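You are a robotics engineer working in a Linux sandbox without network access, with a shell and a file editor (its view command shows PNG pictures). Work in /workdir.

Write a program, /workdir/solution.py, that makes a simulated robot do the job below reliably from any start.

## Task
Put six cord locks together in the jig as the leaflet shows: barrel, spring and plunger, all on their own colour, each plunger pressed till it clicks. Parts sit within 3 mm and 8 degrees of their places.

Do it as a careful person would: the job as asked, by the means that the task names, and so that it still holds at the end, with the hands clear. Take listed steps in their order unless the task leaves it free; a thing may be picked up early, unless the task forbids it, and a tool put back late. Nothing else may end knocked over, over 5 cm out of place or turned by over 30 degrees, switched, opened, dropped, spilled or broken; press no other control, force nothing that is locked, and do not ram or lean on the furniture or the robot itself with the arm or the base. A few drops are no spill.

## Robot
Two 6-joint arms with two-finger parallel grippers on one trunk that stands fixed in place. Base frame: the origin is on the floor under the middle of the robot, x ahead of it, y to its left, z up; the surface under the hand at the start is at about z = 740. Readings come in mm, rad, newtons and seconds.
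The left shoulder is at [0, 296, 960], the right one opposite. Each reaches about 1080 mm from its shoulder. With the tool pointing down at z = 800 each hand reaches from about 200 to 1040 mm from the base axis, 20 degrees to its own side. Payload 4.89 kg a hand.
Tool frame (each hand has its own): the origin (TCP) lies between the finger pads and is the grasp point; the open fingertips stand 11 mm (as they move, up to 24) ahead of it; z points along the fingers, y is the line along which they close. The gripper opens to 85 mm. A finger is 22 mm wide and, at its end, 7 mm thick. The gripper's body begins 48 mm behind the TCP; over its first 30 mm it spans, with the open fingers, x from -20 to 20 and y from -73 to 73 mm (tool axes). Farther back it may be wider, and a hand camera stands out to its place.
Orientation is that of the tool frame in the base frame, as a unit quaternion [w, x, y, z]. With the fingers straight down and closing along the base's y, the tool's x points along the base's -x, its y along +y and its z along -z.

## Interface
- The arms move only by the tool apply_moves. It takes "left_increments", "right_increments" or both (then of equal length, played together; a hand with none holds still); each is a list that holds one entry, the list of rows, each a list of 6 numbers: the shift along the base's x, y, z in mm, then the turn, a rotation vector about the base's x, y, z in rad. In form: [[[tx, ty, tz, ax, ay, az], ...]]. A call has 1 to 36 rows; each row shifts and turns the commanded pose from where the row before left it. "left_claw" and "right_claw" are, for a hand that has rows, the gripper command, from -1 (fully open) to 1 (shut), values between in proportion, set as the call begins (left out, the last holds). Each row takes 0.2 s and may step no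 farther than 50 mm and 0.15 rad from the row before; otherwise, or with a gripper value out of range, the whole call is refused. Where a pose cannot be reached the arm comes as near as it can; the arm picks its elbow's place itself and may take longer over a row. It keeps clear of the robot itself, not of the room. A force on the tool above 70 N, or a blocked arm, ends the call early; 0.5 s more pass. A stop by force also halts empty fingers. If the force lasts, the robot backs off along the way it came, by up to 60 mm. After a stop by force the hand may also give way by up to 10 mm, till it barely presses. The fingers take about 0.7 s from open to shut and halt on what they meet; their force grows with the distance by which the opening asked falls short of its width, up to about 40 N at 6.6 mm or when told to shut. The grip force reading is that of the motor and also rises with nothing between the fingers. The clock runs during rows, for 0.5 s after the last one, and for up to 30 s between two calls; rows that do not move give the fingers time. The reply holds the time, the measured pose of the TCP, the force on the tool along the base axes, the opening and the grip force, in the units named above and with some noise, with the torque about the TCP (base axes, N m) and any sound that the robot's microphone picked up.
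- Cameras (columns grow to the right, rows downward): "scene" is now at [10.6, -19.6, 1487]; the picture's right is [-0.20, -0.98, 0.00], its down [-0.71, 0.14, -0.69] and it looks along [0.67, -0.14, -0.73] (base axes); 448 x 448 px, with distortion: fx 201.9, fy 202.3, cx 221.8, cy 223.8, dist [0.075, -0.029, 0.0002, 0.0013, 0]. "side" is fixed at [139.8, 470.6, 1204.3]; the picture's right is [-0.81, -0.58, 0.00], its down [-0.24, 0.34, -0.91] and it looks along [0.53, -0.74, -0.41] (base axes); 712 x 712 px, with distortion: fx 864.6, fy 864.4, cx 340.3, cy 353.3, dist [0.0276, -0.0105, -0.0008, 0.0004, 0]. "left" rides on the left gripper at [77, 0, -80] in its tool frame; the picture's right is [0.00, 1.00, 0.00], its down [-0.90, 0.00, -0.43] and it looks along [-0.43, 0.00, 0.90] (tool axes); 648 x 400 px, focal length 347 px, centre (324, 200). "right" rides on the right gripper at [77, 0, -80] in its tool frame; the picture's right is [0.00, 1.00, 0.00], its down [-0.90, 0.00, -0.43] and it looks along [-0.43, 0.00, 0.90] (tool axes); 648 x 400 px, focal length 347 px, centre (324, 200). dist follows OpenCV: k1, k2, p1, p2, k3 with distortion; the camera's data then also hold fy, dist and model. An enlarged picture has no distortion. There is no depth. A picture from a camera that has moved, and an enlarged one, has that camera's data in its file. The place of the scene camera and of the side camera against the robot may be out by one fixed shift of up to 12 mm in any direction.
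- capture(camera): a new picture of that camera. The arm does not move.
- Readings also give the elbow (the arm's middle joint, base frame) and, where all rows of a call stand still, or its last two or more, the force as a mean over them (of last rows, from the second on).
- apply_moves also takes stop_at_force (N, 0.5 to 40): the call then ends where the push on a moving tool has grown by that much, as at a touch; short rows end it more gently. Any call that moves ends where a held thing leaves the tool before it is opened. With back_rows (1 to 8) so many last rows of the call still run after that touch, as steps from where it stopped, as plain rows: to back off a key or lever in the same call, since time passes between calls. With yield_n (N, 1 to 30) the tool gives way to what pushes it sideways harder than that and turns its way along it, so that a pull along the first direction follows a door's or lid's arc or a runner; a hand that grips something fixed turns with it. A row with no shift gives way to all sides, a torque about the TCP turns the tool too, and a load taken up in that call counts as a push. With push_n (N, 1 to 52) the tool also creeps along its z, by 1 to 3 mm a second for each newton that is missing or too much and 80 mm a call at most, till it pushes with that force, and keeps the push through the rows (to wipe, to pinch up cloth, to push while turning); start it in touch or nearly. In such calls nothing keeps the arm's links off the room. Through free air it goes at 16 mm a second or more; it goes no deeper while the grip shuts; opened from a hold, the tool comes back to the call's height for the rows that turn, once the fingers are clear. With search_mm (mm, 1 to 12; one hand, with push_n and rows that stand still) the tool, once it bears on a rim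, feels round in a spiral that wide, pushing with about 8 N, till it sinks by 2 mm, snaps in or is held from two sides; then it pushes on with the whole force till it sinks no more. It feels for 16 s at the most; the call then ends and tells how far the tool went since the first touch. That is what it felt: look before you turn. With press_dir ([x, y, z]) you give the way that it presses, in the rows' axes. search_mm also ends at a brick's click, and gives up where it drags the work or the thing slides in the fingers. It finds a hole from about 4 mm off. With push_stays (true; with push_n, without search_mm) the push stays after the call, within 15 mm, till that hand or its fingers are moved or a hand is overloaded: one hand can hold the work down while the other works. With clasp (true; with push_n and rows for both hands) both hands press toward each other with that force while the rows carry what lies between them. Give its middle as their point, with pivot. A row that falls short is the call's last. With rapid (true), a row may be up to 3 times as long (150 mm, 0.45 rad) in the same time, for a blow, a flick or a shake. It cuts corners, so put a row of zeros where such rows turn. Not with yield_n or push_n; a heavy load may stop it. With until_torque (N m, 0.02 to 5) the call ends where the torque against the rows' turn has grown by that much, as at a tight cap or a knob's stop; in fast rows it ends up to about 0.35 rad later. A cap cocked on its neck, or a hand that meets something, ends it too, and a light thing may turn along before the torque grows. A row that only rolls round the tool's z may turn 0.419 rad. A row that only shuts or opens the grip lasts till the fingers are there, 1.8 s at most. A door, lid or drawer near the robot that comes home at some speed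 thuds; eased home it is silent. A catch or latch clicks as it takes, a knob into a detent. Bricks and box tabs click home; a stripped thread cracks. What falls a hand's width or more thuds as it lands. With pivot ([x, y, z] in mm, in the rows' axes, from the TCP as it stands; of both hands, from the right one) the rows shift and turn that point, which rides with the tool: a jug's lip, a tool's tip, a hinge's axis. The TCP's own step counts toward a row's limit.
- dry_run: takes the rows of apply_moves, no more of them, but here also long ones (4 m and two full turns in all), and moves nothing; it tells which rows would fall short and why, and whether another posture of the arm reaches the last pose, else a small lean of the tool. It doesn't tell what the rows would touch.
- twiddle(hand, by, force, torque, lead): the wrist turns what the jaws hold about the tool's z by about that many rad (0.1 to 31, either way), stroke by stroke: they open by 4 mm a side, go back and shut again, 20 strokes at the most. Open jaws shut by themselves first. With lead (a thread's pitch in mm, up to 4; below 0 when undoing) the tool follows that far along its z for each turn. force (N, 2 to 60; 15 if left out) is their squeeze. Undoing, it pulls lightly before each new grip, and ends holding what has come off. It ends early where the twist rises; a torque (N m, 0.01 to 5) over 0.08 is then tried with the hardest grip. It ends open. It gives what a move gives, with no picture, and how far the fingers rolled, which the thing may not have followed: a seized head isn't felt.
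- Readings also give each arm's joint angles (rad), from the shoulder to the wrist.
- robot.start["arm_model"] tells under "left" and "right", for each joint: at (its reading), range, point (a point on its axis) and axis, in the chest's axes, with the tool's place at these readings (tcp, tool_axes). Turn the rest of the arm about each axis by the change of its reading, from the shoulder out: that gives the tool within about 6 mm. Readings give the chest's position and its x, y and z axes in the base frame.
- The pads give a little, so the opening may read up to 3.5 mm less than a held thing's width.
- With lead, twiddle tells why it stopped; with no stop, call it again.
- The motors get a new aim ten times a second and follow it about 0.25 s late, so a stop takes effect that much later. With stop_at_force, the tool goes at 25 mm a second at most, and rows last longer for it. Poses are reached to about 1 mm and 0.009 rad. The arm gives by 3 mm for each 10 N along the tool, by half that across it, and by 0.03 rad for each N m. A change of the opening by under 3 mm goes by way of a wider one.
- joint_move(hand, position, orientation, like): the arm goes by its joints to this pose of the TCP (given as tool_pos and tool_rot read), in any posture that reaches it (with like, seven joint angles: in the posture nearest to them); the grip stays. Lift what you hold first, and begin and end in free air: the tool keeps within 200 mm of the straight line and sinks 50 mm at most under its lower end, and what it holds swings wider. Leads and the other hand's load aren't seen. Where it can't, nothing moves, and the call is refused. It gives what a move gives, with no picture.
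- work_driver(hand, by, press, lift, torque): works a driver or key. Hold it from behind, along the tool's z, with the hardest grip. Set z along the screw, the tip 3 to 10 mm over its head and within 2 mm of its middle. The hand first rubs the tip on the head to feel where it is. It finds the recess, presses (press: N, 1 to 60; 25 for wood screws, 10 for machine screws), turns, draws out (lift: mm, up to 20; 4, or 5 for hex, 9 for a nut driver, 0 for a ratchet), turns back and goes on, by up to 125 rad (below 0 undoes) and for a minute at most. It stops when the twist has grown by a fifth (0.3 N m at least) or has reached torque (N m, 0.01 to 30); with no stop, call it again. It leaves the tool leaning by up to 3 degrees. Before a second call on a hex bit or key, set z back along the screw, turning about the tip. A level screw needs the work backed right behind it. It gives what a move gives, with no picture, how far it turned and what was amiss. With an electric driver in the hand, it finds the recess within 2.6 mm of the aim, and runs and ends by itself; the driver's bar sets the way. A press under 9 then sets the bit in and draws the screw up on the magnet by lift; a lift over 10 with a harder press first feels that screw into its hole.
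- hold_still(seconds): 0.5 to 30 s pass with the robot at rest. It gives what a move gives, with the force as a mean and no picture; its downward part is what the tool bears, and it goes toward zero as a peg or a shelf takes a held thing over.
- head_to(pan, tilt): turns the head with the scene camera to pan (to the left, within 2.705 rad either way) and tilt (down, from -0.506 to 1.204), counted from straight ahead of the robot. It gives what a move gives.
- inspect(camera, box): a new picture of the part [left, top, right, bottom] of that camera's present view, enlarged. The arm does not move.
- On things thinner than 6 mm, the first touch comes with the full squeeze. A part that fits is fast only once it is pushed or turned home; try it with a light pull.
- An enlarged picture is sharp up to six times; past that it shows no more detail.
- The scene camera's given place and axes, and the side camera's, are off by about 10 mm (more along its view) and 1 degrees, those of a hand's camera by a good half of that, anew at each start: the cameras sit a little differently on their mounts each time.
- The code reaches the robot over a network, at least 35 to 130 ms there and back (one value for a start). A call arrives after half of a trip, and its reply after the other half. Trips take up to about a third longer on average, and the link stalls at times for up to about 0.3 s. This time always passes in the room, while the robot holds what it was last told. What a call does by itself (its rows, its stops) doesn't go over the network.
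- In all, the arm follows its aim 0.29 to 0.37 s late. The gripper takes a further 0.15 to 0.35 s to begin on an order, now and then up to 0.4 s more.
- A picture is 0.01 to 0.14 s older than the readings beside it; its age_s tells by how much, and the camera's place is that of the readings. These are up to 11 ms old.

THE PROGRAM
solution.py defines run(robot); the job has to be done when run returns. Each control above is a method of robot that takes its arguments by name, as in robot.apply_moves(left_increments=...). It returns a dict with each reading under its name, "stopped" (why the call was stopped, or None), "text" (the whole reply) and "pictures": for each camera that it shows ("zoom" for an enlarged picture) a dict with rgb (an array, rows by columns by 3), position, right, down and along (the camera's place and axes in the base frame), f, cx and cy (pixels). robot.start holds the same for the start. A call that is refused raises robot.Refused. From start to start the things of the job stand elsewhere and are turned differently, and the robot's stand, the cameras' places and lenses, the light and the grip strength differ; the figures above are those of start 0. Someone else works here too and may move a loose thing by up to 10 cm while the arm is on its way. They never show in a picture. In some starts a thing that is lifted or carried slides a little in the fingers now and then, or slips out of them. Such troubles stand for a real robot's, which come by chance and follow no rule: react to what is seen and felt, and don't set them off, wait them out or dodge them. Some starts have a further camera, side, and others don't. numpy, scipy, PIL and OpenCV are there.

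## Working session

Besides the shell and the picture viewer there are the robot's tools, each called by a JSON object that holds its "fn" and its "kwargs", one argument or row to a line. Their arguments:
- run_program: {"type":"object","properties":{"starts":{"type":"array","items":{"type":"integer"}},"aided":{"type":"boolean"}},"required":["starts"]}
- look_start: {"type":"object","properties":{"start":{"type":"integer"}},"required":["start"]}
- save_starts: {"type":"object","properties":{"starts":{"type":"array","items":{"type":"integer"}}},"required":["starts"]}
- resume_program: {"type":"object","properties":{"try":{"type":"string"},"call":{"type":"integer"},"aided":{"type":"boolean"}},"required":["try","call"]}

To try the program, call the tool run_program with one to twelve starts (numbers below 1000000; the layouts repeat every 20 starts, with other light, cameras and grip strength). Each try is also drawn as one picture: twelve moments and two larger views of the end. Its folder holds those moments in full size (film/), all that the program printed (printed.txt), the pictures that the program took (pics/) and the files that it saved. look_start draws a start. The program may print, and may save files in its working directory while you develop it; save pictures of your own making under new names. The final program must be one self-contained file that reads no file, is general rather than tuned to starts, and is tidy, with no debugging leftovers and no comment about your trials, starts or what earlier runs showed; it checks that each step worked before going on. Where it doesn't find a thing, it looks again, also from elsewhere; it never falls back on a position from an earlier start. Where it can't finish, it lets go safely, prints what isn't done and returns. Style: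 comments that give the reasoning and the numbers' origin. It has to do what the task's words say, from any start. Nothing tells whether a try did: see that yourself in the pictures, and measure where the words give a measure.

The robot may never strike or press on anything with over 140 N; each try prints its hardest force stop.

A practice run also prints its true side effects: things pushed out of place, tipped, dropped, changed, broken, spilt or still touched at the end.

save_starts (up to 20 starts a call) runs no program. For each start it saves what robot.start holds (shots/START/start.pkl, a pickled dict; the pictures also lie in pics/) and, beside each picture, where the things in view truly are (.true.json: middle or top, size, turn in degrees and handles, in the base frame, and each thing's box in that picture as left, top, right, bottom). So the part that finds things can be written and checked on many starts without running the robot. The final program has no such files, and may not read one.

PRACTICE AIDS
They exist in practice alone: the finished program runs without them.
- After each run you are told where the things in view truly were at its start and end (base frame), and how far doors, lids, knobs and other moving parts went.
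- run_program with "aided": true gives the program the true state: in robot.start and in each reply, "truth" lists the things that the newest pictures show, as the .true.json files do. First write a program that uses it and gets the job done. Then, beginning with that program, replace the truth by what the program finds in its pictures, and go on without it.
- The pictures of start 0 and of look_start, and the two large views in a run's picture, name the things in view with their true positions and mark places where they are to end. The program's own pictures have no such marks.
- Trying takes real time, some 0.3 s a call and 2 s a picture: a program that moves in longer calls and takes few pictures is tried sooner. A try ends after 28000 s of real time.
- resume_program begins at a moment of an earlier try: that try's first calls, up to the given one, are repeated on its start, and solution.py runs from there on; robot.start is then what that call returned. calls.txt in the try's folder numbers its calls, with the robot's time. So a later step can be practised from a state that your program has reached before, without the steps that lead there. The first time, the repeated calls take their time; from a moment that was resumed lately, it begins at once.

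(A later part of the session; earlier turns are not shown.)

```bash
cd /workdir; ls; wc -l src/*.py; cat src/10_base.py src/20_hand.py
```

```text
core.py
pics
runs
shots
solution.py
src
start0
tmp
tools
  114 src/10_base.py
  239 src/20_hand.py
  141 src/30_jig.py
  180 src/40_parts.py
  117 src/50_bench.py
  143 src/60_plan.py
  287 src/70_job.py
 1221 total
"""Put six cord locks together in the jig: all barrels, then all springs, then all plungers.

The right hand does the work and its camera does the looking. Lengths are in mm, angles in rad,
forces in N. A pose is a 4 x 4 matrix in the base frame. Sizes of the jig, the parts and the
gripper come from the robot's description or were measured in rectified close-up pictures.
"""
from dataclasses import dataclass
from functools import cache
from itertools import product

import cv2
import numpy as np
from scipy.ndimage import distance_transform_edt, map_coordinates
from scipy.spatial.transform import Rotation

DEG = np.pi / 180
UP = np.array([0.0, 0.0, 1.0])
NOMINAL_TABLE = 740.0  # from the robot's description; the calibration measures the true height

# The jig's own frame lies on the table under its middle: x away from the robot, y along the labels.
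JIG_HALF = (52.0, 78.0)
JIG_TOP = 16.0
POCKET_FLOOR = 6.0
POCKET_ROWS = (-26.0, 26.0)
POCKET_COLUMNS = (-52.0, 0.0, 52.0)
LABEL_HALF = (6.25, 21.1)


class Stuck(Exception):
    """The job cannot go on."""


# ---------------------------------------------------------------------------------------- geometry

def unit(vectors):
    return vectors / np.linalg.norm(vectors, axis=-1, keepdims=True)


def pose_of(position=(0, 0, 0), turn=(0, 0, 0)):
    """The pose at a position, turned by a rotation vector."""
    pose = np.eye(4)
    pose[:3, :3] = Rotation.from_rotvec(turn).as_matrix()
    pose[:3, 3] = position
    return pose


def flat_pose(x, y, z, yaw):
    return pose_of((x, y, z), yaw * UP)


def yaw_of(pose):
    return np.arctan2(pose[1, 0], pose[0, 0])


def to_world(pose, points):
    return np.asarray(points, float) @ pose[:3, :3].T + pose[:3, 3]


def to_local(pose, points):
    return (np.asarray(points, float) - pose[:3, 3]) @ pose[:3, :3]


def shifted(pose, shift):
    return pose_of(shift) @ pose


def step_between(start, end):
    """Shift and rotation vector, in the base's axes, that lead from one pose to the other."""
    turn = Rotation.from_matrix(end[:3, :3] @ start[:3, :3].T).as_rotvec()
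    return np.r_[end[:3, 3] - start[:3, 3], turn]


def tool_pose(position, yaw, lean=(0, 0)):
    """Fingers down, the camera on the side opposite to `yaw`, then leant about a level axis."""
    return pose_of(position, (*lean, 0)) @ flat_pose(0, 0, 0, yaw) @ np.diag([-1.0, 1, -1, 1])


def yaw_and_lean(pose):
    """The inverse of tool_pose."""
    axis = np.cross(-UP, pose[:3, 2])
    lean = axis / np.sinc(np.arccos(np.clip(-pose[2, 2], -1, 1)) / np.pi)
    upright = pose_of(turn=-lean) @ pose
    return np.arctan2(-upright[1, 0], -upright[0, 0]), lean[:2]


def wrapped(angle, period=2 * np.pi):
    return (angle + period / 2) % period - period / 2


def rectangle_edges(half, spacing, corner):
    """Points along a level rectangle, leaving out its corners, and their outward normals."""
    points, normals = [], []
    for axis, side in product((0, 1), (-1, 1)):
        reach = half[1 - axis] - corner
        for along in np.linspace(-reach, reach, int(2 * reach / spacing) + 2):
            point, normal = np.zeros(3), np.zeros(3)
            point[axis], point[1 - axis], normal[axis] = side * half[axis], along, side
            points.append(point)
            normals.append(normal)
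    return np.array(points), np.array(normals)


def robust_fit(misfit, spread, softnesses):
    """The changes, each expected within its `spread`, that bring `misfit(changes)` nearest zero.

    One Gauss-Newton step is made for each softness; errors well above it count as outliers.
    """
    changes = np.zeros(len(spread))
    for softness in softnesses:
        errors = misfit(changes * spread)
        slopes = np.array([misfit((changes + nudge) * spread) - errors for nudge in np.eye(len(spread)) / 100]) * 100
        weighted = slopes / (softness ** 2 + errors ** 2)
        changes -= np.linalg.solve(weighted @ slopes.T + np.eye(len(spread)), weighted @ errors + changes)
    return changes * spread
# ------------------------------------------------------------------------------ cameras and the arm

# The hand camera's nominal place in the tool frame: (77, 0, -80), pitched 25.5 degrees inward.
CAMERA = pose_of((77, 0, -80), (0, -25.5 * DEG, 0)) @ flat_pose(0, 0, 0, 90 * DEG)
FOCAL, FRAME = 347.1, np.array([648, 400])
OPEN = 85.0


def tip_depth(opening):
    """How far the fingertips stand ahead of the TCP; measured by touching a table with them."""
    return float(np.interp(opening, (0, 20, 30, 43, 61, 85), (24.2, 24.2, 23.6, 22, 18.8, 11)))


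def finger_boxes(opening):
    """Pads, fingers and knuckles as (low corner, high corner) in the tool frame, on the +y side."""
    y, z = opening / 2, tip_depth(opening)
    return [((-11, y, z - 38), (11, y + 7, z)),
            ((-11, y + 7, z - 38), (11, y + 14, z - 5)),
            ((-14, y, z - 52), (14, y + 22, z - 36)),
            ((-20, 0, -78), (20, 52 + opening / 4, z - 52))]


@cache
def hand_points(opening):
    """Points that fill the gripper and its camera, in the tool frame; closest at the fingertips."""
    boxes = finger_boxes(opening) + [((-55, 0, -125), (100, 25, -78))]
    half = np.vstack([list(product(*(np.linspace(a, b, int((b - a) / spacing) + 2) for a, b in zip(*box))))
                      for box, spacing in zip(boxes, (3.7, 7.5, 12, 16, 26))])
    return np.vstack([half, half * (1, -1, 1)])


class Picture:
    """A picture without distortion and the pose of its camera."""

    def __init__(self, shot):
        self.rgb = shot["rgb"]
        self.focal = shot["f"]
        self.centre = np.array([shot["cx"], shot["cy"]]) - 0.5  # counted from the first pixel's middle
        left, _, right = np.linalg.svd(np.column_stack([shot[k] for k in ("right", "down", "along")]))
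        self.nominal = pose_of(shot["position"])
        self.nominal[:3, :3] = left @ right
        self.pose = self.nominal
        self.hidden = np.zeros(self.rgb.shape[:2], bool)
        self.balance = np.ones(3)

    @property
    def eye(self):
        return self.pose[:3, 3]

    def remount(self, error):
        """Allow for the camera sitting off its nominal place by a shift and a rotation vector."""
        self.pose = self.nominal @ pose_of(error[:3], error[3:])

    def pixels(self, points):
        local = to_local(self.pose, points)
        return local[..., :2] / np.maximum(local[..., 2:], 1) * self.focal + self.centre

    def on_level(self, pixels, z):
        """Where the rays through these pixels meet the level plane at height z."""
        flat = (np.asarray(pixels, float) - self.centre) / self.focal
        rays = flat @ self.pose[:3, :2].T + self.pose[:3, 2]
        return self.eye + rays * (z - self.eye[2]) / rays[..., 2:]

    def scale(self, point):
        """Pixels for each mm at a point."""
        return self.focal / to_local(self.pose, point)[2]

    def sample(self, image, points):
        """An image of this picture's size, read at a 2-D array of points; NaN where it is unseen."""
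        where = self.pixels(points).astype(np.float32)
        known = image.astype(np.float32)
        known[self.hidden] = np.nan
        return cv2.remap(known, where, None, cv2.INTER_LINEAR, borderValue=(np.nan,) * 3)

    def hide(self, points, margin):
        """Mark what a convex body covers, and `margin` mm round it, as unseen."""
        if to_local(self.pose, points)[:, 2].min() > 10:
            outline = cv2.convexHull(self.pixels(points).round().astype(np.int32))
            mask = cv2.fillConvexPoly(np.zeros(self.hidden.shape, np.uint8), outline, 1)
            cv2.polylines(mask, [outline], True, 1, int(2 * margin * self.scale(points.mean(0))) + 3)
            self.hidden |= mask > 0

    def hide_fingers(self, tool, opening):
        for (low, high), side in product(finger_boxes(opening), (-1, 1)):
            self.hide(to_world(tool, np.array(list(product(*zip(low, high)))) * (1, side, 1)), 0.7)

    def channels(self):
        """Red, green and blue, balanced, as shares of the picture's usual brightness."""
        rgb = cv2.GaussianBlur((self.rgb * self.balance).astype(np.float32), (0, 0), 0.7) + 6  # 6: the grain
        return (rgb / np.median(rgb.max(2)[~self.hidden])).transpose(2, 0, 1)


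class Linkage:
    """Where the right arm's joints lie for a pose of the tool, in the posture that it starts in."""

    def __init__(self, start):
        model = start["arm_model"]["right"]
        base, _, _, elbow, wrist, knuckle, flange = np.array(model["point"]) + start["chest position"]
        across, outward, along = model["axis"][1], -np.array(model["axis"][5]), model["tool_axes"][2]
        tcp = np.add(model["tcp"], start["chest position"])
        self.base = base
        self.upper_arm = np.linalg.norm(np.cross(elbow - base, across))
        self.forearm = np.linalg.norm(wrist - elbow)
        self.wrist_offset = np.linalg.norm(knuckle - wrist)
        self.tool_offset = (knuckle - base) @ across
        self.wrist_length = abs((flange - knuckle) @ outward)
        self.tool_length = (tcp - knuckle) @ along
        self.roll_limit = model["range"][6][1] - 0.1

    def solve(self, tool):
        """The last joint's angle and the links as (end, end, radius); None if out of reach."""
        along = tool[:3, 2]
        hub = tool[:3, 3] - self.tool_length * along
        x, y, _ = hub - self.base
        if np.hypot(x, y) < self.tool_offset + 90:
            return None
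        pan = np.arctan2(y, x) - np.arcsin(self.tool_offset / np.hypot(x, y))
        across = np.array([-np.sin(pan), np.cos(pan), 0])
        outward = unit(np.cross(along, across))
        knuckle = hub - self.wrist_length * outward
        wrist = knuckle - self.wrist_offset * across
        shoulder = self.base + ((wrist - self.base) @ across) * across
        span = np.linalg.norm(wrist - shoulder)
        # Nearly stretched or folded, the arm moves badly: keep 12 mm and about 10 degrees away.
        if not 190 < span < self.upper_arm + self.forearm - 12:
            return None
        line = (wrist - shoulder) / span
        reach = (span ** 2 + self.upper_arm ** 2 - self.forearm ** 2) / (2 * span)
        elbow = shoulder + reach * line + np.sqrt(self.upper_arm ** 2 - reach ** 2) * np.cross(line, across)
        roll = np.arctan2(-tool[:3, 0] @ np.cross(outward, along), -tool[:3, 0] @ outward)
        # The housings are those of a UR5e: 40 mm in radius, 55 at the elbow, 20 mm past each joint.
        links = [(elbow + 20 * across, elbow + 140 * across, 58), (elbow, wrist, 42),
                 (wrist - 20 * across, knuckle, 42), (knuckle - 20 * outward, hub, 42),
                 (hub - 20 * along, tool[:3, 3] - 118 * along, 43)]
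        return (roll, links) if abs(roll) < self.roll_limit else None

    def path(self, start, end):
        """Poses from start to end, one for each row; the hand never rolls through its end stop."""
        (yaw0, lean0), (yaw1, lean1) = yaw_and_lean(start), yaw_and_lean(end)
        turn = wrapped(yaw1 - yaw0)
        ends = self.solve(start), self.solve(end)
        if None not in ends:
            roll = ends[1][0] - ends[0][0]
            turn = roll + wrapped(turn - roll)
        shift = end[:3, 3] - start[:3, 3]
        # 35 mm and 0.13 rad for each row keep within the controller's 50 mm and 0.15 rad.
        rows = max(np.linalg.norm(shift) / 35, (abs(turn) + np.linalg.norm(lean1 - lean0)) / 0.13)
        return [tool_pose(start[:3, 3] + t * shift, yaw0 + t * turn, lean0 + t * (lean1 - lean0))
                for t in np.linspace(0, 1, int(rows) + 2)[1:]]


class Hand:
    """The right hand. Each move starts from the measured pose, which takes out the joints' play."""

    def __init__(self, robot):
        self.robot = robot
        self.reply = robot.start
        self.linkage = Linkage(robot.start)
        self.mount_error = np.zeros(6)
        self.balance = np.ones(3)
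        self.heard = ""

    @property
    def pose(self):
        w, x, y, z = self.reply["right_tool_rot"]
        return pose_of(self.reply["right_tool_pos"], Rotation.from_quat([x, y, z, w]).as_rotvec())

    @property
    def opening(self):
        return self.reply["right_width"]

    @property
    def force(self):
        return np.array(self.reply["right_force"])

    def send(self, rows, **options):
        """Play rows, 36 to a call. Tells whether they all ran without a stop."""
        rows = np.array(rows, float).tolist()
        for first in range(0, len(rows), 36):
            self.reply = self.robot.apply_moves(right_increments=[rows[first:first + 36]], **options)
            self.heard += str(self.reply.get("heard", ""))
            if self.reply["stopped"]:
                return False
        return True

    def follow(self, *legs, rest=0, **options):
        """Go along paths, with a still row between them so that no corner is cut."""
        rows, last = [], self.pose
        for leg in legs:
            rows += [step_between(a, b) for a, b in zip([last] + leg, leg)] + [np.zeros(6)]
            last = leg[-1]
        return self.send(rows[:-1] + [np.zeros(6)] * rest, **options)

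    def move(self, goal, **options):
        return self.follow(self.linkage.path(self.pose, goal), **options)

    def settle(self, position, tolerance):
        """Trim the position. The arm moves in steps of 1 mm, so a close fit takes several tries."""
        for _ in range(12):
            error = position - self.pose[:3, 3]
            if np.all(abs(error) < (tolerance, tolerance, tolerance + 0.4)):
                break
            self.send([np.r_[np.clip(0.7 * error, -20, 20), 0, 0, 0]])

    def feel(self, shift, force, step):
        """Creep by a shift, `step` mm to a row. Tells whether a push of `force` stopped it."""
        count = int(np.linalg.norm(shift) / step) + 1
        return not self.send([np.r_[shift, 0, 0, 0] / count] * count, stop_at_force=force)

    def set_opening(self, width):
        """The command is linear in the opening: 1 is shut, 0 is 42 mm, -1 is fully open."""
        self.send([np.zeros(6)], right_claw=float(np.clip(1 - width / 41.8, -1, 1)))

    def picture(self, point=None, span=None):
        """A picture from the hand at rest; with a point, enlarged to `span` mm high round it."""
        if point is None:
            shot = self.robot.capture(camera="right")["pictures"]["right"]
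        else:
            local = to_local(self.pose @ CAMERA @ pose_of(*np.split(self.mount_error, 2)), point)
            half = FRAME / 2 * np.clip(span * FOCAL / local[2] / FRAME[1], 1 / 6, 1)
            middle = np.clip(FRAME / 2 + FOCAL * local[:2] / local[2], half, FRAME - half)
            box = np.r_[middle - half, middle + half].round().astype(int).tolist()
            shot = self.robot.inspect(camera="right", box=box)["pictures"]["zoom"]
        picture = Picture(shot)
        # The picture's axes are finer than the tool's quaternion, but its position strays by about
        # 1 mm from the tool's readings, by which the hand is steered; so that is taken from them.
        tool = picture.nominal @ np.linalg.inv(CAMERA)
        tool[:3, 3] = self.pose[:3, 3]
        picture.nominal = tool @ CAMERA
        picture.balance = self.balance
        picture.remount(self.mount_error)
        picture.hide_fingers(tool, self.opening)
        return picture


def viewing_pose(turned, point, distance, across=0):
    """The tool, turned as given, placed to show a point clear of the fingers, `across` pixels aside."""
    seen = to_world(turned @ CAMERA, distance * unit(np.array([across, -50, FOCAL])))
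    return shifted(turned, point - seen)
```

```bash
cd /workdir; cat src/30_jig.py
```

```text
# ------------------------------------------------------------------- the jig and the camera's mount

def level_grid(frame, x_range, y_range, z, cell):
    """Base-frame points of a level grid in a frame; the rows run along its x."""
    x, y = np.meshgrid(np.arange(*x_range, cell), np.arange(*y_range, cell), indexing="ij")
    return to_world(frame, np.stack([x, y, np.full_like(x, z)], -1))


def match_pattern(sample, pattern, frame, reach, yaws, cell):
    """Slide and turn a level pattern near a frame. Gives the best correlation and its pose.

    `sample(points)` tells what is seen at points, `pattern(x, y)` what is expected within 100 mm
    of the pattern's middle. Both give NaN where they have nothing to say.
    """
    span = (-reach - 100, reach + 100 + cell / 2)
    seen = sample(level_grid(frame, span, span, 0, cell))
    known = np.isfinite(seen).astype(np.float32)
    seen = np.nan_to_num(seen)
    near = level_grid(np.eye(4), (-100, 100 + cell / 2), (-100, 100 + cell / 2), 0, cell)
    best = (0.0, frame)
    for yaw in yaws:
        expected = pattern(*to_local(flat_pose(0, 0, 0, yaw), near)[..., :2].transpose(2, 0, 1))
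        used = np.isfinite(expected).astype(np.float32)
        expected = np.nan_to_num(expected).astype(np.float32)
        n, a, b, aa, bb, ab = (cv2.matchTemplate(u, v, cv2.TM_CCORR).astype(float) for u, v in (
            (known, used), (seen, used), (known, expected),
            (seen ** 2, used), (known, expected ** 2), (seen, expected)))
        spread = np.sqrt(np.maximum((n * aa - a * a) * (n * bb - b * b), 0)) + 1e-3 * n * n + 1
        score = np.where(n > 0.6 * used.sum(), (n * ab - a * b) / spread * np.sqrt(abs(n) / used.sum()), 0)
        row, column = np.unravel_index(score.argmax(), score.shape)
        if score[row, column] > best[0]:
            best = (score[row, column], frame @ flat_pose(row * cell - reach, column * cell - reach, 0, yaw))
    return best


def jig_pattern(x, y):
    """The jig's top in the darkest colour channel: a pale plate, dark pockets and labels, wood."""
    column = y - 52 * np.clip(np.round(y / 52), -1, 1)
    pocket = np.hypot(abs(x) - POCKET_ROWS[1], np.maximum(abs(column) - 4, 0)) < 11
    sticker = (abs(x) < LABEL_HALF[0]) & (abs(column) < LABEL_HALF[1])
    plate = (abs(x) < JIG_HALF[0]) & (abs(y) < JIG_HALF[1])
    around = (abs(x) < JIG_HALF[0] + 14) & (abs(y) < JIG_HALF[1] + 6)
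    return np.where(around, plate & ~pocket & ~sticker, np.nan)


def match_jig(picture, jig, reach, yaws, cell):
    """Look for the jig near a guess of its pose. Gives (correlation, pose)."""
    score, top = match_pattern(lambda points: picture.sample(picture.rgb.min(2), points), jig_pattern,
                               shifted(jig, JIG_TOP * UP), reach, yaws, cell)
    return score, shifted(top, -JIG_TOP * UP)


def find_edges(picture, image, pixels, normals, reach):
    """Where an image falls most steeply along each normal, within `reach` pixels, and by how much."""
    steps = np.arange(-np.ceil(reach) - 2, np.ceil(reach) + 2.1, 0.5)
    line = (pixels[:, None] + steps[:, None] * normals[:, None])[..., ::-1].transpose(2, 0, 1)
    known = np.where(picture.hidden, np.nan, image.astype(np.float32))
    profile = map_coordinates(known, line, order=1, cval=np.nan)
    fall = profile[:, :-6] - profile[:, 6:]  # over 3 pixels, the width of a blurred edge
    peak = np.nan_to_num(fall, nan=-np.inf).argmax(1).clip(2, fall.shape[1] - 3)
    before, at, after = (fall[np.arange(len(fall)), peak + k] for k in (-2, 0, 2))
    offset = steps[peak + 3] + np.clip((after - before) / (2 * np.maximum(2 * at - before - after, 1e-6)), -1, 1)
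    found = np.isfinite(offset) & (at >= np.maximum(before, after))
    return pixels + np.nan_to_num(offset)[:, None] * normals, np.where(found, at, 0)


def jig_edges(picture, jig, reach):
    """The labels' edges and the plate's skyline in a picture: (jig points, pixels, normals)."""
    rim, outward = rectangle_edges(JIG_HALF, 5, 3)
    skyline = np.sum((to_local(jig, picture.eye) - rim) * outward, 1) < -15  # no side face shows there
    sticker, normals = rectangle_edges(LABEL_HALF, 2, 3)
    points = np.vstack([rim[skyline]] + [sticker + (0, y, 0) for y in POCKET_COLUMNS]) + JIG_TOP * UP
    darker = np.vstack([outward[skyline]] + [-normals] * 3)
    pixels = picture.pixels(to_world(jig, points))
    tangent = picture.pixels(to_world(jig, points + np.cross(UP, darker))) - pixels
    normals = unit(tangent[:, ::-1] * (1, -1))
    normals *= np.sign(np.sum(normals * (picture.pixels(to_world(jig, points + darker)) - pixels), 1))[:, None]
    found, fall = find_edges(picture, picture.rgb.min(2), pixels, normals, reach * picture.scale(jig[:3, 3]))
    clear = fall > 0.4 * np.percentile(fall, 80)
    return points[clear], found[clear], normals[clear]


def solve_mount(pictures, jig):
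    """The camera's mount error and the jig's pose from several views. Also the misfit, in pixels.

    A mount error turns with the hand while the jig stays, so views at several yaws and tilts
    tell the two apart.
    """
    matches = [(picture, *match_jig(picture, jig, 20, np.arange(-4, 4.1) * DEG, 1.0)) for picture in pictures]
    sightings = [(picture, jig_edges(picture, seen, 2.0)) for picture, score, seen in matches if score > 0.5]
    if len(sightings) < len(pictures):
        return np.zeros(6), jig, np.inf

    def misfit(changes):
        errors = []
        for view, (points, found, normals) in sightings:
            view.remount(changes[:6])
            errors.append(np.sum((view.pixels(to_world(jig @ flat_pose(*changes[6:]), points)) - found) * normals, 1))
        return np.concatenate(errors)

    spread = np.array([6, 6, 6, DEG, DEG, DEG, 20, 20, 10, 4 * DEG])  # the mount is off by 6 mm, 1 degree
    for _ in range(2):
        changes = robust_fit(misfit, spread, np.geomspace(8, 0.4, 12))
        typical = np.median(abs(misfit(changes)))
        sightings = [(view, jig_edges(view, jig @ flat_pose(*changes[6:]), 1.0)) for view, _ in sightings]
    return changes[:6], jig @ flat_pose(*changes[6:]), typical


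def spot_jig(robot):
    """The jig's pose to within 40 mm, from the head camera; the head turns until it shows."""
    ahead = flat_pose(600, -100, NOMINAL_TABLE, 0)
    for pan in (None, -0.4, 0.0, 0.4):
        if pan is not None:
            robot.head_to(pan=pan, tilt=0.9)
        shot = robot.inspect(camera="scene", box=[74, 74, 374, 374])["pictures"]["zoom"]
        score, jig = match_jig(Picture(shot), ahead, 400, np.arange(-30, 31, 5) * DEG, 4.0)
        if score > 0.55:
            return jig
    raise Stuck("the jig is nowhere in view")


def calibrate(hand, jig):
    """Measure the hand camera's mount and colour cast on the jig. Gives its pose and a picture."""
    for distance in (210, 240, 190):
        hand.move(viewing_pose(tool_pose((0, 0, 0), 0), jig[:3, 3], distance + 100), rest=2)
        _, jig = match_jig(hand.picture(), jig, 80, np.arange(-8, 8.1, 2) * DEG, 2.0)
        middle, pictures = to_world(jig, JIG_TOP * UP), []
        for yaw, tilt, across in ((-90, 15, 0), (-90, -15, 0), (90, -15, 0), (90, 15, 0),
                                  (0, -15, 0), (0, 10, 150), (0, 10, -150), (0, 15, 0)):
            turned = flat_pose(0, 0, 0, yaw * DEG) @ tool_pose((0, 0, 0), 0, (0, tilt * DEG))
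            hand.move(viewing_pose(turned, middle, distance, across), rest=2)
            pictures.append(hand.picture(middle, 170))
        mount_error, measured, misfit = solve_mount(pictures, jig)
        if misfit < 0.6:
            picture = pictures[-1]
            bare = to_world(measured, list(product((-45, -11, 11, 45), (-72, -26, 26, 72), [JIG_TOP])))
            plate = np.nanmedian(picture.sample(picture.rgb, bare[None])[0], 0)
            hand.mount_error, hand.balance = mount_error, plate.mean() / plate
            picture.balance = hand.balance
            return measured, picture
    raise Stuck("the jig could not be measured")
```

```bash
cd /workdir; cat src/40_parts.py
```

```text
# ------------------------------------------------------------------------- the parts and their poses

def oval(length, width, z):
    """Points round a level oval with flat sides; it is a circle if length and width are equal."""
    angles = (np.arange(32) + 0.5) * np.pi / 16
    x = np.cos(angles) * width / 2 + np.sign(np.cos(angles)) * (length - width) / 2
    return np.c_[x, np.sin(angles) * width / 2, np.full(32, z)]


class Shape:
    """Oval slabs (length, width, bottom, top, chamfer) about a part's middle; z is up in the lock."""

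    def __init__(self, name, *slabs, grip, seated):
        self.name, self.slabs = name, slabs
        self.grip = grip  # how far down the fingertips best reach
        self.seated = seated  # the height of its middle over the table when it is in its place
        self.length, self.width, _, self.top, _ = slabs[-1]
        self.hulls = [np.vstack([oval(length - 2 * inset, width - 2 * inset, z) for inset, z in (
            (chamfer, bottom), (0, bottom + chamfer), (0, top - chamfer), (chamfer, top))])
            for length, width, bottom, top, chamfer in slabs]
        self.points = np.vstack(self.hulls)


BARREL = Shape("barrel", (28, 20, -18, 18, 1.0), grip=15, seated=24)
SPRING = Shape("spring", (9.4, 9.4, -10, 10, 0.3), grip=8, seated=18)
PLUNGER = Shape("plunger", (21, 13, -14, 8, 1.0), (25, 17, 6, 14, 1.0), grip=9, seated=43)
RIM = BARREL.seated + BARREL.top
COLOURS = ("red", "blue", "black")


@dataclass(eq=False)
class Part:
    shape: Shape
    colour: str
    pose: np.ndarray

    def __str__(self):
        return f"{self.colour} {self.shape.name}"

    @property
    def middle(self):
        return self.pose[:3, 3]

    @property
    def foot(self):
        return to_world(self.pose, self.shape.points)[:, 2].min()

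    @property
    def tilt(self):
        return np.arccos(np.clip(self.pose[2, 2], -1, 1))

    def at(self, pose):
        return Part(self.shape, self.colour, pose)

    def distance(self, points):
        """How far points lie outside the part."""
        x, y, z = np.moveaxis(to_local(self.pose, points), -1, 0)
        return np.min([slab_distance(np.hypot(np.maximum(abs(x) - (length - width) / 2, 0), y) - width / 2,
                                     np.maximum(z - top, bottom - z))
                       for length, width, bottom, top, _ in self.shape.slabs], 0)

    def outline(self, picture):
        """Points of the part, in its own frame, that form its outline; the outline's normals."""
        seen = [picture.pixels(to_world(self.pose, hull)).astype(np.float32) for hull in self.shape.hulls]
        corners = [cv2.convexHull(pixels, returnPoints=False)[:, 0] for pixels in seen]
        polygons = [pixels[order] for pixels, order in zip(seen, corners)]
        points, normals = [], []
        for hull, order, polygon in zip(self.shape.hulls, corners, polygons):
            sides = np.roll(polygon, -1, 0) - polygon
            run = np.r_[0, np.cumsum(np.linalg.norm(sides, axis=1))]
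            for place in np.interp(np.linspace(0, run[-1], 72, endpoint=False), run, np.arange(len(run))):
                k, t = int(place), place % 1
                pixel = (polygon[k] + t * sides[k]).tolist()
                if all(other is polygon or cv2.pointPolygonTest(other, pixel, False) < 0 for other in polygons):
                    points.append((1 - t) * hull[order[k]] + t * hull[order[(k + 1) % len(order)]])
                    normals.append(sides[k, ::-1] * (1, -1))
        return np.array(points), unit(np.array(normals))


def slab_distance(beside, above):
    """The distance to a prism, from the distances beyond its side and beyond its end."""
    return np.hypot(np.maximum(beside, 0), np.maximum(above, 0)) + np.minimum(np.maximum(beside, above), 0)


def disc(diameter):
    return cv2.getStructuringElement(cv2.MORPH_ELLIPSE, (2 * int(diameter / 2) + 1,) * 2)


def likeness(picture, colour, scale):
    """From 0 to 1, how much each pixel looks like a part of this colour, at `scale` pixels a mm.

    Each ramp runs from the most that wood, trays and shadows show to the least that a part shows.
    """
    red, green, blue = channels = picture.channels()
    if colour == "red":
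        return np.interp(np.log(red / green), (0.4, 0.8), (0, 1))
    if colour == "blue":
        return np.interp(np.log(blue / red), (0.1, 0.5), (0, 1))
    if colour == "black":
        return np.interp(-np.log(channels.max(0)), (0.4, 1.0), (0, 1))
    # A spring's wire, 1 mm thick, shows as thin lines. Closing fills its coil, 8 mm wide inside,
    # and opening then removes single lines such as edges.
    thin = disc(max(1.8 * scale, 5))
    lines = np.maximum(cv2.morphologyEx(blue, cv2.MORPH_TOPHAT, thin), cv2.morphologyEx(red, cv2.MORPH_BLACKHAT, thin))
    filled = cv2.morphologyEx(np.interp(lines, (0.06, 0.2), (0, 255)).astype(np.uint8), cv2.MORPH_CLOSE, disc(8.5 * scale))
    return cv2.morphologyEx(filled, cv2.MORPH_OPEN, disc(5 * scale)) / 255


def fit_outline(part, views, spread, reaches, axes=None):
    """Move a part till its outline lies on the edges in some (picture, likeness) views.

    `spread` is how far it may be off along and about some axes (its own, if none are given), and
    `reaches` how far to look for the edges in each round. Also gives the share of the unhidden
    outline that then lies on an edge.
    """
    def moved(changes):
        shift, turn = changes.reshape(2, 3) @ (part.pose if axes is None else axes)[:3, :3].T
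        return pose_of(part.middle + shift, turn) @ shifted(part.pose, -part.middle)

    def misfit(changes):
        pose = moved(changes)
        return np.concatenate([np.sum((picture.pixels(to_world(pose, points)) - found) * normals, 1) / scale
                               for picture, scale, points, found, normals in sightings])

    for reach in reaches:
        sightings, visible = [], 0
        for picture, image in views:
            points, normals = part.outline(picture)
            scale = picture.scale(part.middle)
            found, fall = find_edges(picture, image, picture.pixels(to_world(part.pose, points)),
                                     normals, reach * scale)
            visible += np.isfinite(picture.sample(image, to_world(part.pose, points)[None])).sum()
            sightings.append((picture, scale, points[fall > 0.15], found[fall > 0.15], normals[fall > 0.15]))
        changes = robust_fit(misfit, np.array(spread), [reach / 2, reach / 4])
        agreeing = np.sum(abs(misfit(changes)) < 0.6)
        part = part.at(moved(changes))
    return part, agreeing / max(visible, 30)


def opening_shows(barrel, pictures):
    """How well the bore and the cord's holes, 11 mm from the open end, show where they should."""
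    marks = [((0, 0, 18), (12.3, 0, 18), (0, 0, 1))] + [((0, y, 7), (0, y, -7), (0, y / 10, 0)) for y in (-10, 10)]
    total = 0.0
    for picture, (hole, solid, normal) in product(pictures, marks):
        if unit(to_local(barrel.pose, picture.eye) - hole) @ normal > 0.3:
            patch = np.array(list(product((-1, 0, 1), repeat=3))) * (1 - np.abs(normal))
            spots = to_world(barrel.pose, [hole + 2.5 * patch, solid + 0.5 * patch])
            inside, beside = np.log(picture.sample(picture.rgb.max(2), spots) + 6)
            total += np.nan_to_num(np.mean(abs(inside - np.median(beside))) - 0.15)
    return total


def blob_middle(views, spot, size):
    """The point near a spot that lies deepest in the blobs of all (picture, likeness) views."""
    offsets = np.array(list(product(range(-16, 17), range(-16, 17), range(-12, 29))))
    score = np.exp(-np.sum((offsets / 40) ** 2, 1))
    for picture, image in views:
        smooth = cv2.GaussianBlur(image, (0, 0), size / 3 * picture.scale(spot))
        score *= np.nan_to_num(picture.sample(smooth, (spot + offsets).reshape(33, -1, 3)).ravel())
    return spot + offsets[score.argmax()]


def recognise(pictures, colour, spot):
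    """The part of this colour near a spot, standing, lying or upside down, and how well it fits."""
    views = [(picture, likeness(picture, colour, picture.scale(spot))) for picture in pictures]
    spot = blob_middle(views, spot, 12 if colour == "steel" else 24)
    trials = []
    for shape in (SPRING,) if colour == "steel" else (BARREL, PLUNGER):
        for tilt in (0, 90, 180) if shape is PLUNGER else (0, 90):
            # Standing, a part can only be turned; lying, one end may be propped up as well.
            turns = np.array((10, 25, 0.1 if shape is SPRING else 2) if tilt == 90 else (0.1, 0.1, 25)) * DEG
            # A lying plunger alone looks different after half a turn; a standing spring after none.
            for yaw in range(0, {(PLUNGER, 90): 360, (SPRING, 0): 1}.get((shape, tilt), 180), 45):
                pose = flat_pose(*spot, yaw * DEG) @ pose_of(turn=(tilt * DEG, 0, 0))
                part, share = fit_outline(Part(shape, colour, pose), views, (5, 5, 5, *turns), (6, 4, 3, 1.5, 1.2))
                trials.append((share, part))
    share, part = max(trials, key=lambda trial: trial[0])
    if part.shape is BARREL:
        part = max(part, part.at(part.pose @ pose_of(turn=(np.pi, 0, 0))), key=lambda p: opening_shows(p, pictures))
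    return part, share
```

```bash
cd /workdir; cat src/50_bench.py src/60_plan.py
```

```text
# ------------------------------------------------------------------------------- the map of the bench

CELL = 2.0
MAP_X, MAP_Y = (-380, 236), (-540, 500)  # the hand's range round the jig, in the jig's frame
CLUTTER_TOP = 15.0  # no tray's rim is higher
BLOCK = (34, 66, 14)  # half sizes and height of the wooden block with six holes
TABS = (14, 93, 6)  # the same for the tabs and screws that hold the jig down


def block_pattern(x, y):
    """The wooden block is told from the table only by its holes: d 10, at pitches of 34 and 44."""
    hole = np.hypot(abs(x) - 17, y - 44 * np.clip(np.round(y / 44), -1, 1)) < 5
    return np.where((abs(x) < 30) & (abs(y) < 60), ~hole, np.nan)


def tints(picture):
    red, green, blue = picture.channels()
    return np.log(np.dstack([red / green, blue / green]))


def mean_view(pictures, images, points):
    """The mean of what the pictures' images show at a 2-D array of points; NaN if none sees it."""
    seen = np.array([picture.sample(image, points) for picture, image in zip(pictures, images)])
    count = np.isfinite(seen).sum(0)
    return np.where(count > 0, np.nansum(seen, 0) / np.maximum(count, 1), np.nan).astype(np.float32)


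def distance_map(mask):
    """The distance from each cell to a mask, in mm; below zero inside it."""
    return CELL * np.where(mask, 0.5 - distance_transform_edt(mask), distance_transform_edt(~mask) - 0.5)


def opened(mask, diameter):
    """A mask of cells without the bits that are narrower than `diameter` mm."""
    return cv2.morphologyEx(mask.astype(np.uint8), cv2.MORPH_OPEN, disc(diameter / CELL)) > 0


class Bench:
    """Where the parts are, and what else the hand has to keep clear of."""

    def __init__(self, jig, overviews):
        self.jig, self.height, self.overviews = jig, jig[2, 3], overviews
        self.loose, self.seated = [], []
        beside = to_world(jig, rectangle_edges((70, 110), 4, 0)[0])[None]
        self.wood = np.nanmedian(mean_view(overviews, map(tints, overviews), beside)[0], 0)
        self.map_table([])

    def grid(self, z):
        return level_grid(self.jig, MAP_X, MAP_Y, z, CELL)

    def read(self, field, points):
        cells = (to_local(self.jig, points)[..., :2] - (MAP_X[0], MAP_Y[0])) / CELL
        return map_coordinates(field, np.moveaxis(cells, -1, 0), order=1, mode="nearest")

    def wood_share(self, pictures, z):
        """For each cell at a height, the share of the views that see bare wood through it."""
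        images = []
        for picture in pictures:
            redder, bluer = abs(tints(picture) - self.wood).transpose(2, 0, 1)
            images.append((bluer < 0.17) & ((redder < 0.12) | (picture.rgb[..., 0] > 245)))  # red clips in sunlight
        return mean_view(pictures, images, self.grid(z))

    def map_table(self, pictures):
        """Find the table top. Where it ends, behind the jig or to its right, something tall may stand."""
        wood = ~opened(~opened(self.wood_share(self.overviews + pictures, 0) > 0.2, 10), 32)  # parts leave no bays
        x, y = np.arange(*MAP_X, CELL), np.arange(*MAP_Y, CELL)
        far = np.max(np.where(wood, x[:, None], -np.inf), 0)
        # The leaflet stands askew by up to 35 mm; wood that ends much nearer only ends at a tray.
        far = np.clip(far, np.median(far[abs(y) < 150]) - 35, x[-2])
        right = np.median(y[wood.argmax(1)][abs(x) < 100])
        low = (x[:, None] <= far) & (y >= right)
        self.table = low & np.maximum.accumulate(wood, 0)
        self.tall = distance_map(~low)

    def map_clutter(self, pictures):
        """Find the trays' rims, the block and whatever else is neither wood nor a known part."""
        for picture, part in product(pictures, self.loose + self.seated):
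            picture.hide(to_world(part.pose, part.shape.points), 2)
        self.boxes = [(self.jig, (*JIG_HALF, JIG_TOP)), (self.jig, TABS)]
        wood = self.wood_share(pictures, 10)
        self.bare = distance_map(~(wood >= 0.3) | ~self.table)
        other = (wood < 0.3) & self.table & (self.box_distance(self.grid(0)) > 5)
        self.clutter = distance_map(opened(other, 6) & (self.bare > -16))  # farther in lies a tray's floor
        shades = [np.log(picture.channels()[0]) for picture in pictures]
        shades = [shade - cv2.GaussianBlur(shade, (0, 0), 10) for shade in shades]
        score, block = match_pattern(lambda points: 100 * mean_view(pictures, shades, points), block_pattern,
                                     shifted(self.jig, BLOCK[2] * UP), 260, np.arange(-90, 90, 3) * DEG, CELL)
        if score > 0.6:
            self.boxes.append((shifted(block, -BLOCK[2] * UP), BLOCK))

    def spots(self, pictures, colour):
        """Places where all views show something of a colour, the likeliest first."""
        images = [likeness(picture, colour, 1.2) for picture in pictures]
        blur, least = (2.5, 0.15) if colour == "steel" else (5, 0.4)
        votes = np.max([cv2.GaussianBlur(np.nan_to_num(mean_view(pictures, images, self.grid(z))), (0, 0), blur / CELL)
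                        for z in (8, 16, 24)], 0)
        grid = self.grid(12)
        x, y, _ = abs(to_local(self.jig, grid)).transpose(2, 0, 1)
        votes[(x < 12) & (y < JIG_HALF[1])] *= 0.4  # the labels and their print get many votes too
        peaks = (votes > least) & (votes == cv2.dilate(votes, disc(20 / CELL))) & self.table & (self.tall > 5)
        return grid[peaks][np.argsort(-votes[peaks])]

    def box_distance(self, points):
        distances = []
        for pose, (half_x, half_y, top) in self.boxes:
            x, y, z = np.moveaxis(to_local(pose, points), -1, 0)
            distances.append(slab_distance(slab_distance(abs(x) - half_x, abs(y) - half_y), z - top))
        return np.min(distances, 0)

    def room(self, points, but=None):
        """How near some points come to the jig, the clutter or any part but one."""
        distances = [self.box_distance(points),
                     slab_distance(self.read(self.clutter, points), points[:, 2] - self.height - CLUTTER_TOP)]
        lowest = points[points[:, 2].argmin()]
        distances += [part.distance(points) for part in self.loose + self.seated
                      if part is not but and np.linalg.norm(part.middle - lowest) < 200]
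        return np.min(distances)
# ----------------------------------------------------------------------------- paths, views and grasps

HEADROOM = 62.0  # over the table; a finished lock, the highest thing on it, measures 57
CARRY = HEADROOM + 26  # a held barrel hangs 21 mm below the fingertips


@dataclass
class Grasp:
    part: Part
    hold: np.ndarray  # the tool's pose in the part's frame
    width: float
    opening: float
    goal: np.ndarray  # the pose that the part is to be brought to


@cache
def holds_on(shape):
    """All ways to hold a part: the tool's poses in its frame, the widths gripped, and costs."""
    contact = np.arange(shape.slabs[-1][2], shape.top, 0.5)[:, None] * UP  # a plunger is held by its head
    holds, widths, costs = [], [], []
    for lean, depth, aside in product((0, 15, -15, 25, -25, 35, -35, 45, -45, 135, -135),
                                      np.arange(shape.grip % 3 - 3, 2 * shape.top + 9, 1.5), np.arange(-12, 13, 1.5)):
        tips = tool_pose((aside, 0, shape.top - depth), 0, (0, lean * DEG))
        x, _, z = to_local(tips, contact).T
        firm = 0.5 * np.clip(np.minimum(11 - abs(x), -z) / 4, 0, 1).sum()  # mm of contact well inside the pads
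        if firm > 1.5 and z.min() > -36:
            for turn in range(0, 360, 15 if shape is SPRING else 90):
                width = shape.length if turn % 180 else shape.width
                holds.append(flat_pose(0, 0, 0, turn * DEG) @ shifted(tips, -tip_depth(width) * tips[:3, 2]))
                widths.append(width)
                # Flat sides turn a part true to the fingers, so they are better than round ends.
                costs.append(max(6 - firm, 0) / 3 + abs(depth - shape.grip) / 15 + abs(aside) / 12
                             + 0.8 * (width > shape.width))
    return np.array(holds), np.array(widths), np.array(costs)


def tip_height(tools, widths):
    """The height of the lowest corner of the open fingertips, for many tool poses."""
    x, y, z, height = tools[:, 2].T
    return height + tip_depth(20) * z - 11 * abs(x) - (widths / 2 + 14) * abs(y)


class Planner:
    """Chooses poses and paths that the arm reaches without touching anything."""

    def __init__(self, hand, bench):
        self.hand, self.bench = hand, bench

    def fits(self, tool, opening):
        """Whether the arm reaches a pose with hand and links clear of the wall and the leaflet."""
        solution = self.hand.linkage.solve(tool)
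        if solution is None:
            return False
        bodies = [(np.linspace(a, b, 6), radius + 10) for a, b, radius in solution[1]]
        bodies.append((to_world(tool, hand_points(round(opening))), 5))
        return all(self.bench.read(self.bench.tall, points).min() > margin for points, margin in bodies)

    def height(self, tool, opening):
        return to_world(tool, hand_points(round(opening)))[:, 2].min() - self.bench.height

    def above(self, tool, opening):
        """A pose raised to where a held part passes over everything."""
        return shifted(tool, max(CARRY - self.height(tool, opening), 0) * UP)

    def passable(self, start, end, opening):
        return all(self.fits(pose, opening) and self.height(pose, opening) > HEADROOM
                   for pose in self.hand.linkage.path(start, end)[::-1])

    def home(self, tool):
        """The upright pose over the jig with a tool's yaw; the hand can turn freely there."""
        return tool_pose(to_world(self.bench.jig, (-20, 0, CARRY + 30)), yaw_and_lean(tool)[0])

    def reaches(self, tool, opening):
        return (self.fits(tool, opening) and self.fits(self.home(tool), opening)
                and self.passable(self.home(tool), self.above(tool, opening), opening))

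    def route(self, goal):
        """Paths to a pose that the arm reaches: straight if that is clear, else by way of the jig."""
        start, direct = self.hand.pose, self.passable(self.hand.pose, goal, self.hand.opening)
        stops = [start, goal] if direct else [start, self.home(start), self.home(goal), goal]
        return [self.hand.linkage.path(a, b) for a, b in zip(stops, stops[1:])]

    def effort(self, tools):
        """A cost for leaning the tool and, much less, for turning it from where it is."""
        return 3 * np.arccos(np.clip(-tools[..., 2, 2], -1, 1)) - 0.1 * tools[..., :3, 0] @ self.hand.pose[:3, 0]

    def viewpoint(self, point, earlier):
        """A pose that shows a point obliquely, and at least 35 degrees away from earlier pictures."""
        leans = [(0, 0)] + [size * DEG * np.array([np.cos(way), np.sin(way)])
                            for size in (15, 30) for way in np.arange(8) * np.pi / 4]
        options = []
        for yaw, lean, across in product(np.arange(8) * np.pi / 4, leans, (-170, 0, 170)):
            tool = viewing_pose(tool_pose((0, 0, 0), yaw, lean), point, 215, across)
            ray = unit(to_world(tool, CAMERA[:3, 3]) - point)
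            if np.cos(45 * DEG) < ray[2] < np.cos(14 * DEG) and all(
                    ray @ unit(picture.eye - point) < np.cos(35 * DEG) for picture in earlier):
                options.append((self.effort(tool) + abs(np.arccos(ray[2]) - 28 * DEG), tool))
        options.sort(key=lambda option: option[0])
        return next((tool for _, tool in options if self.height(tool, OPEN) > HEADROOM + 5 and self.reaches(tool, OPEN)), None)

    def room(self, tool, width, opening, part):
        """How near the hand comes to anything but a part while it opens or shuts on it."""
        points = to_world(tool, np.vstack([hand_points(round(width)), hand_points(round(opening))]))
        return self.bench.room(points[points[:, 2] < self.bench.height + HEADROOM + 10], part)

    def grasp(self, part, goals, may_lean):
        """The best grasp that brings a part to one of some poses, or None."""
        holds, widths, costs = holds_on(part.shape)
        usable = np.full(len(holds), may_lean) | (holds[:, 2, 2] < -0.999)
        for end in (part, part.at(goals[0])):
            tools = end.pose @ holds
            usable &= (-tools[:, 2, 2] > np.cos(62 * DEG)) & (abs(tools[:, 2, 1]) < 0.12)
            usable &= tip_height(tools, widths) > end.foot + 0.8
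        costs = costs + self.effort(part.pose @ holds)
        best, least = None, np.inf
        for k in np.flatnonzero(usable)[np.argsort(costs[usable])]:
            if costs[k] >= least:
                break
            tool, width = part.pose @ holds[k], widths[k]
            for play in (14, 7) if self.fits(tool, width + 14) else ():
                room = self.room(tool, width, width + play, part)
                cost = costs[k] + (14 - play) / 20 + max(4 - room, 0) / 2
                if room > 1.2 and cost < least and self.reaches(tool, width + play):
                    ends = sorted(goals, key=lambda goal: -(goal @ holds[k])[:3, 0] @ tool[:3, 0])
                    goal = next((goal for goal in ends if self.room(goal @ holds[k], width, width + 7, part) > 0.5
                                 and self.reaches(goal @ holds[k], width + 7)), None)
                    if goal is not None:
                        best, least = Grasp(part, holds[k], width, width + play, goal), cost
        return best

    def resting_poses(self, part):
        """Poses for a part on a bare stretch of the table where the upright hand can fetch it."""
        bench = self.bench
        points = bench.grid(0)[::5, ::5].reshape(-1, 3)
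        free = np.min([bench.read(bench.bare, points), bench.box_distance(points)]
                      + [other.distance(points + 5 * UP) for other in bench.loose], 0)
        score = np.minimum(free, 45) - np.linalg.norm(points - bench.jig[:3, 3], axis=1) / 30
        # An upside-down part is laid on its side first: one grasp turns it by a quarter turn at most.
        tilt, height = (90 * DEG, part.shape.width / 2) if part.tilt > 135 * DEG else (0, part.shape.top)
        for point in points[np.argsort(-score)[:300]]:
            if all(self.reaches(tool_pose(point + 40 * UP, yaw * DEG), 45) for yaw in (-90, 0, 90)):
                return [flat_pose(*point + height * UP, yaw * DEG) @ pose_of(turn=(tilt, 0, 0)) for yaw in range(0, 360, 30)]
        raise Stuck("there is no free place on the table")
```

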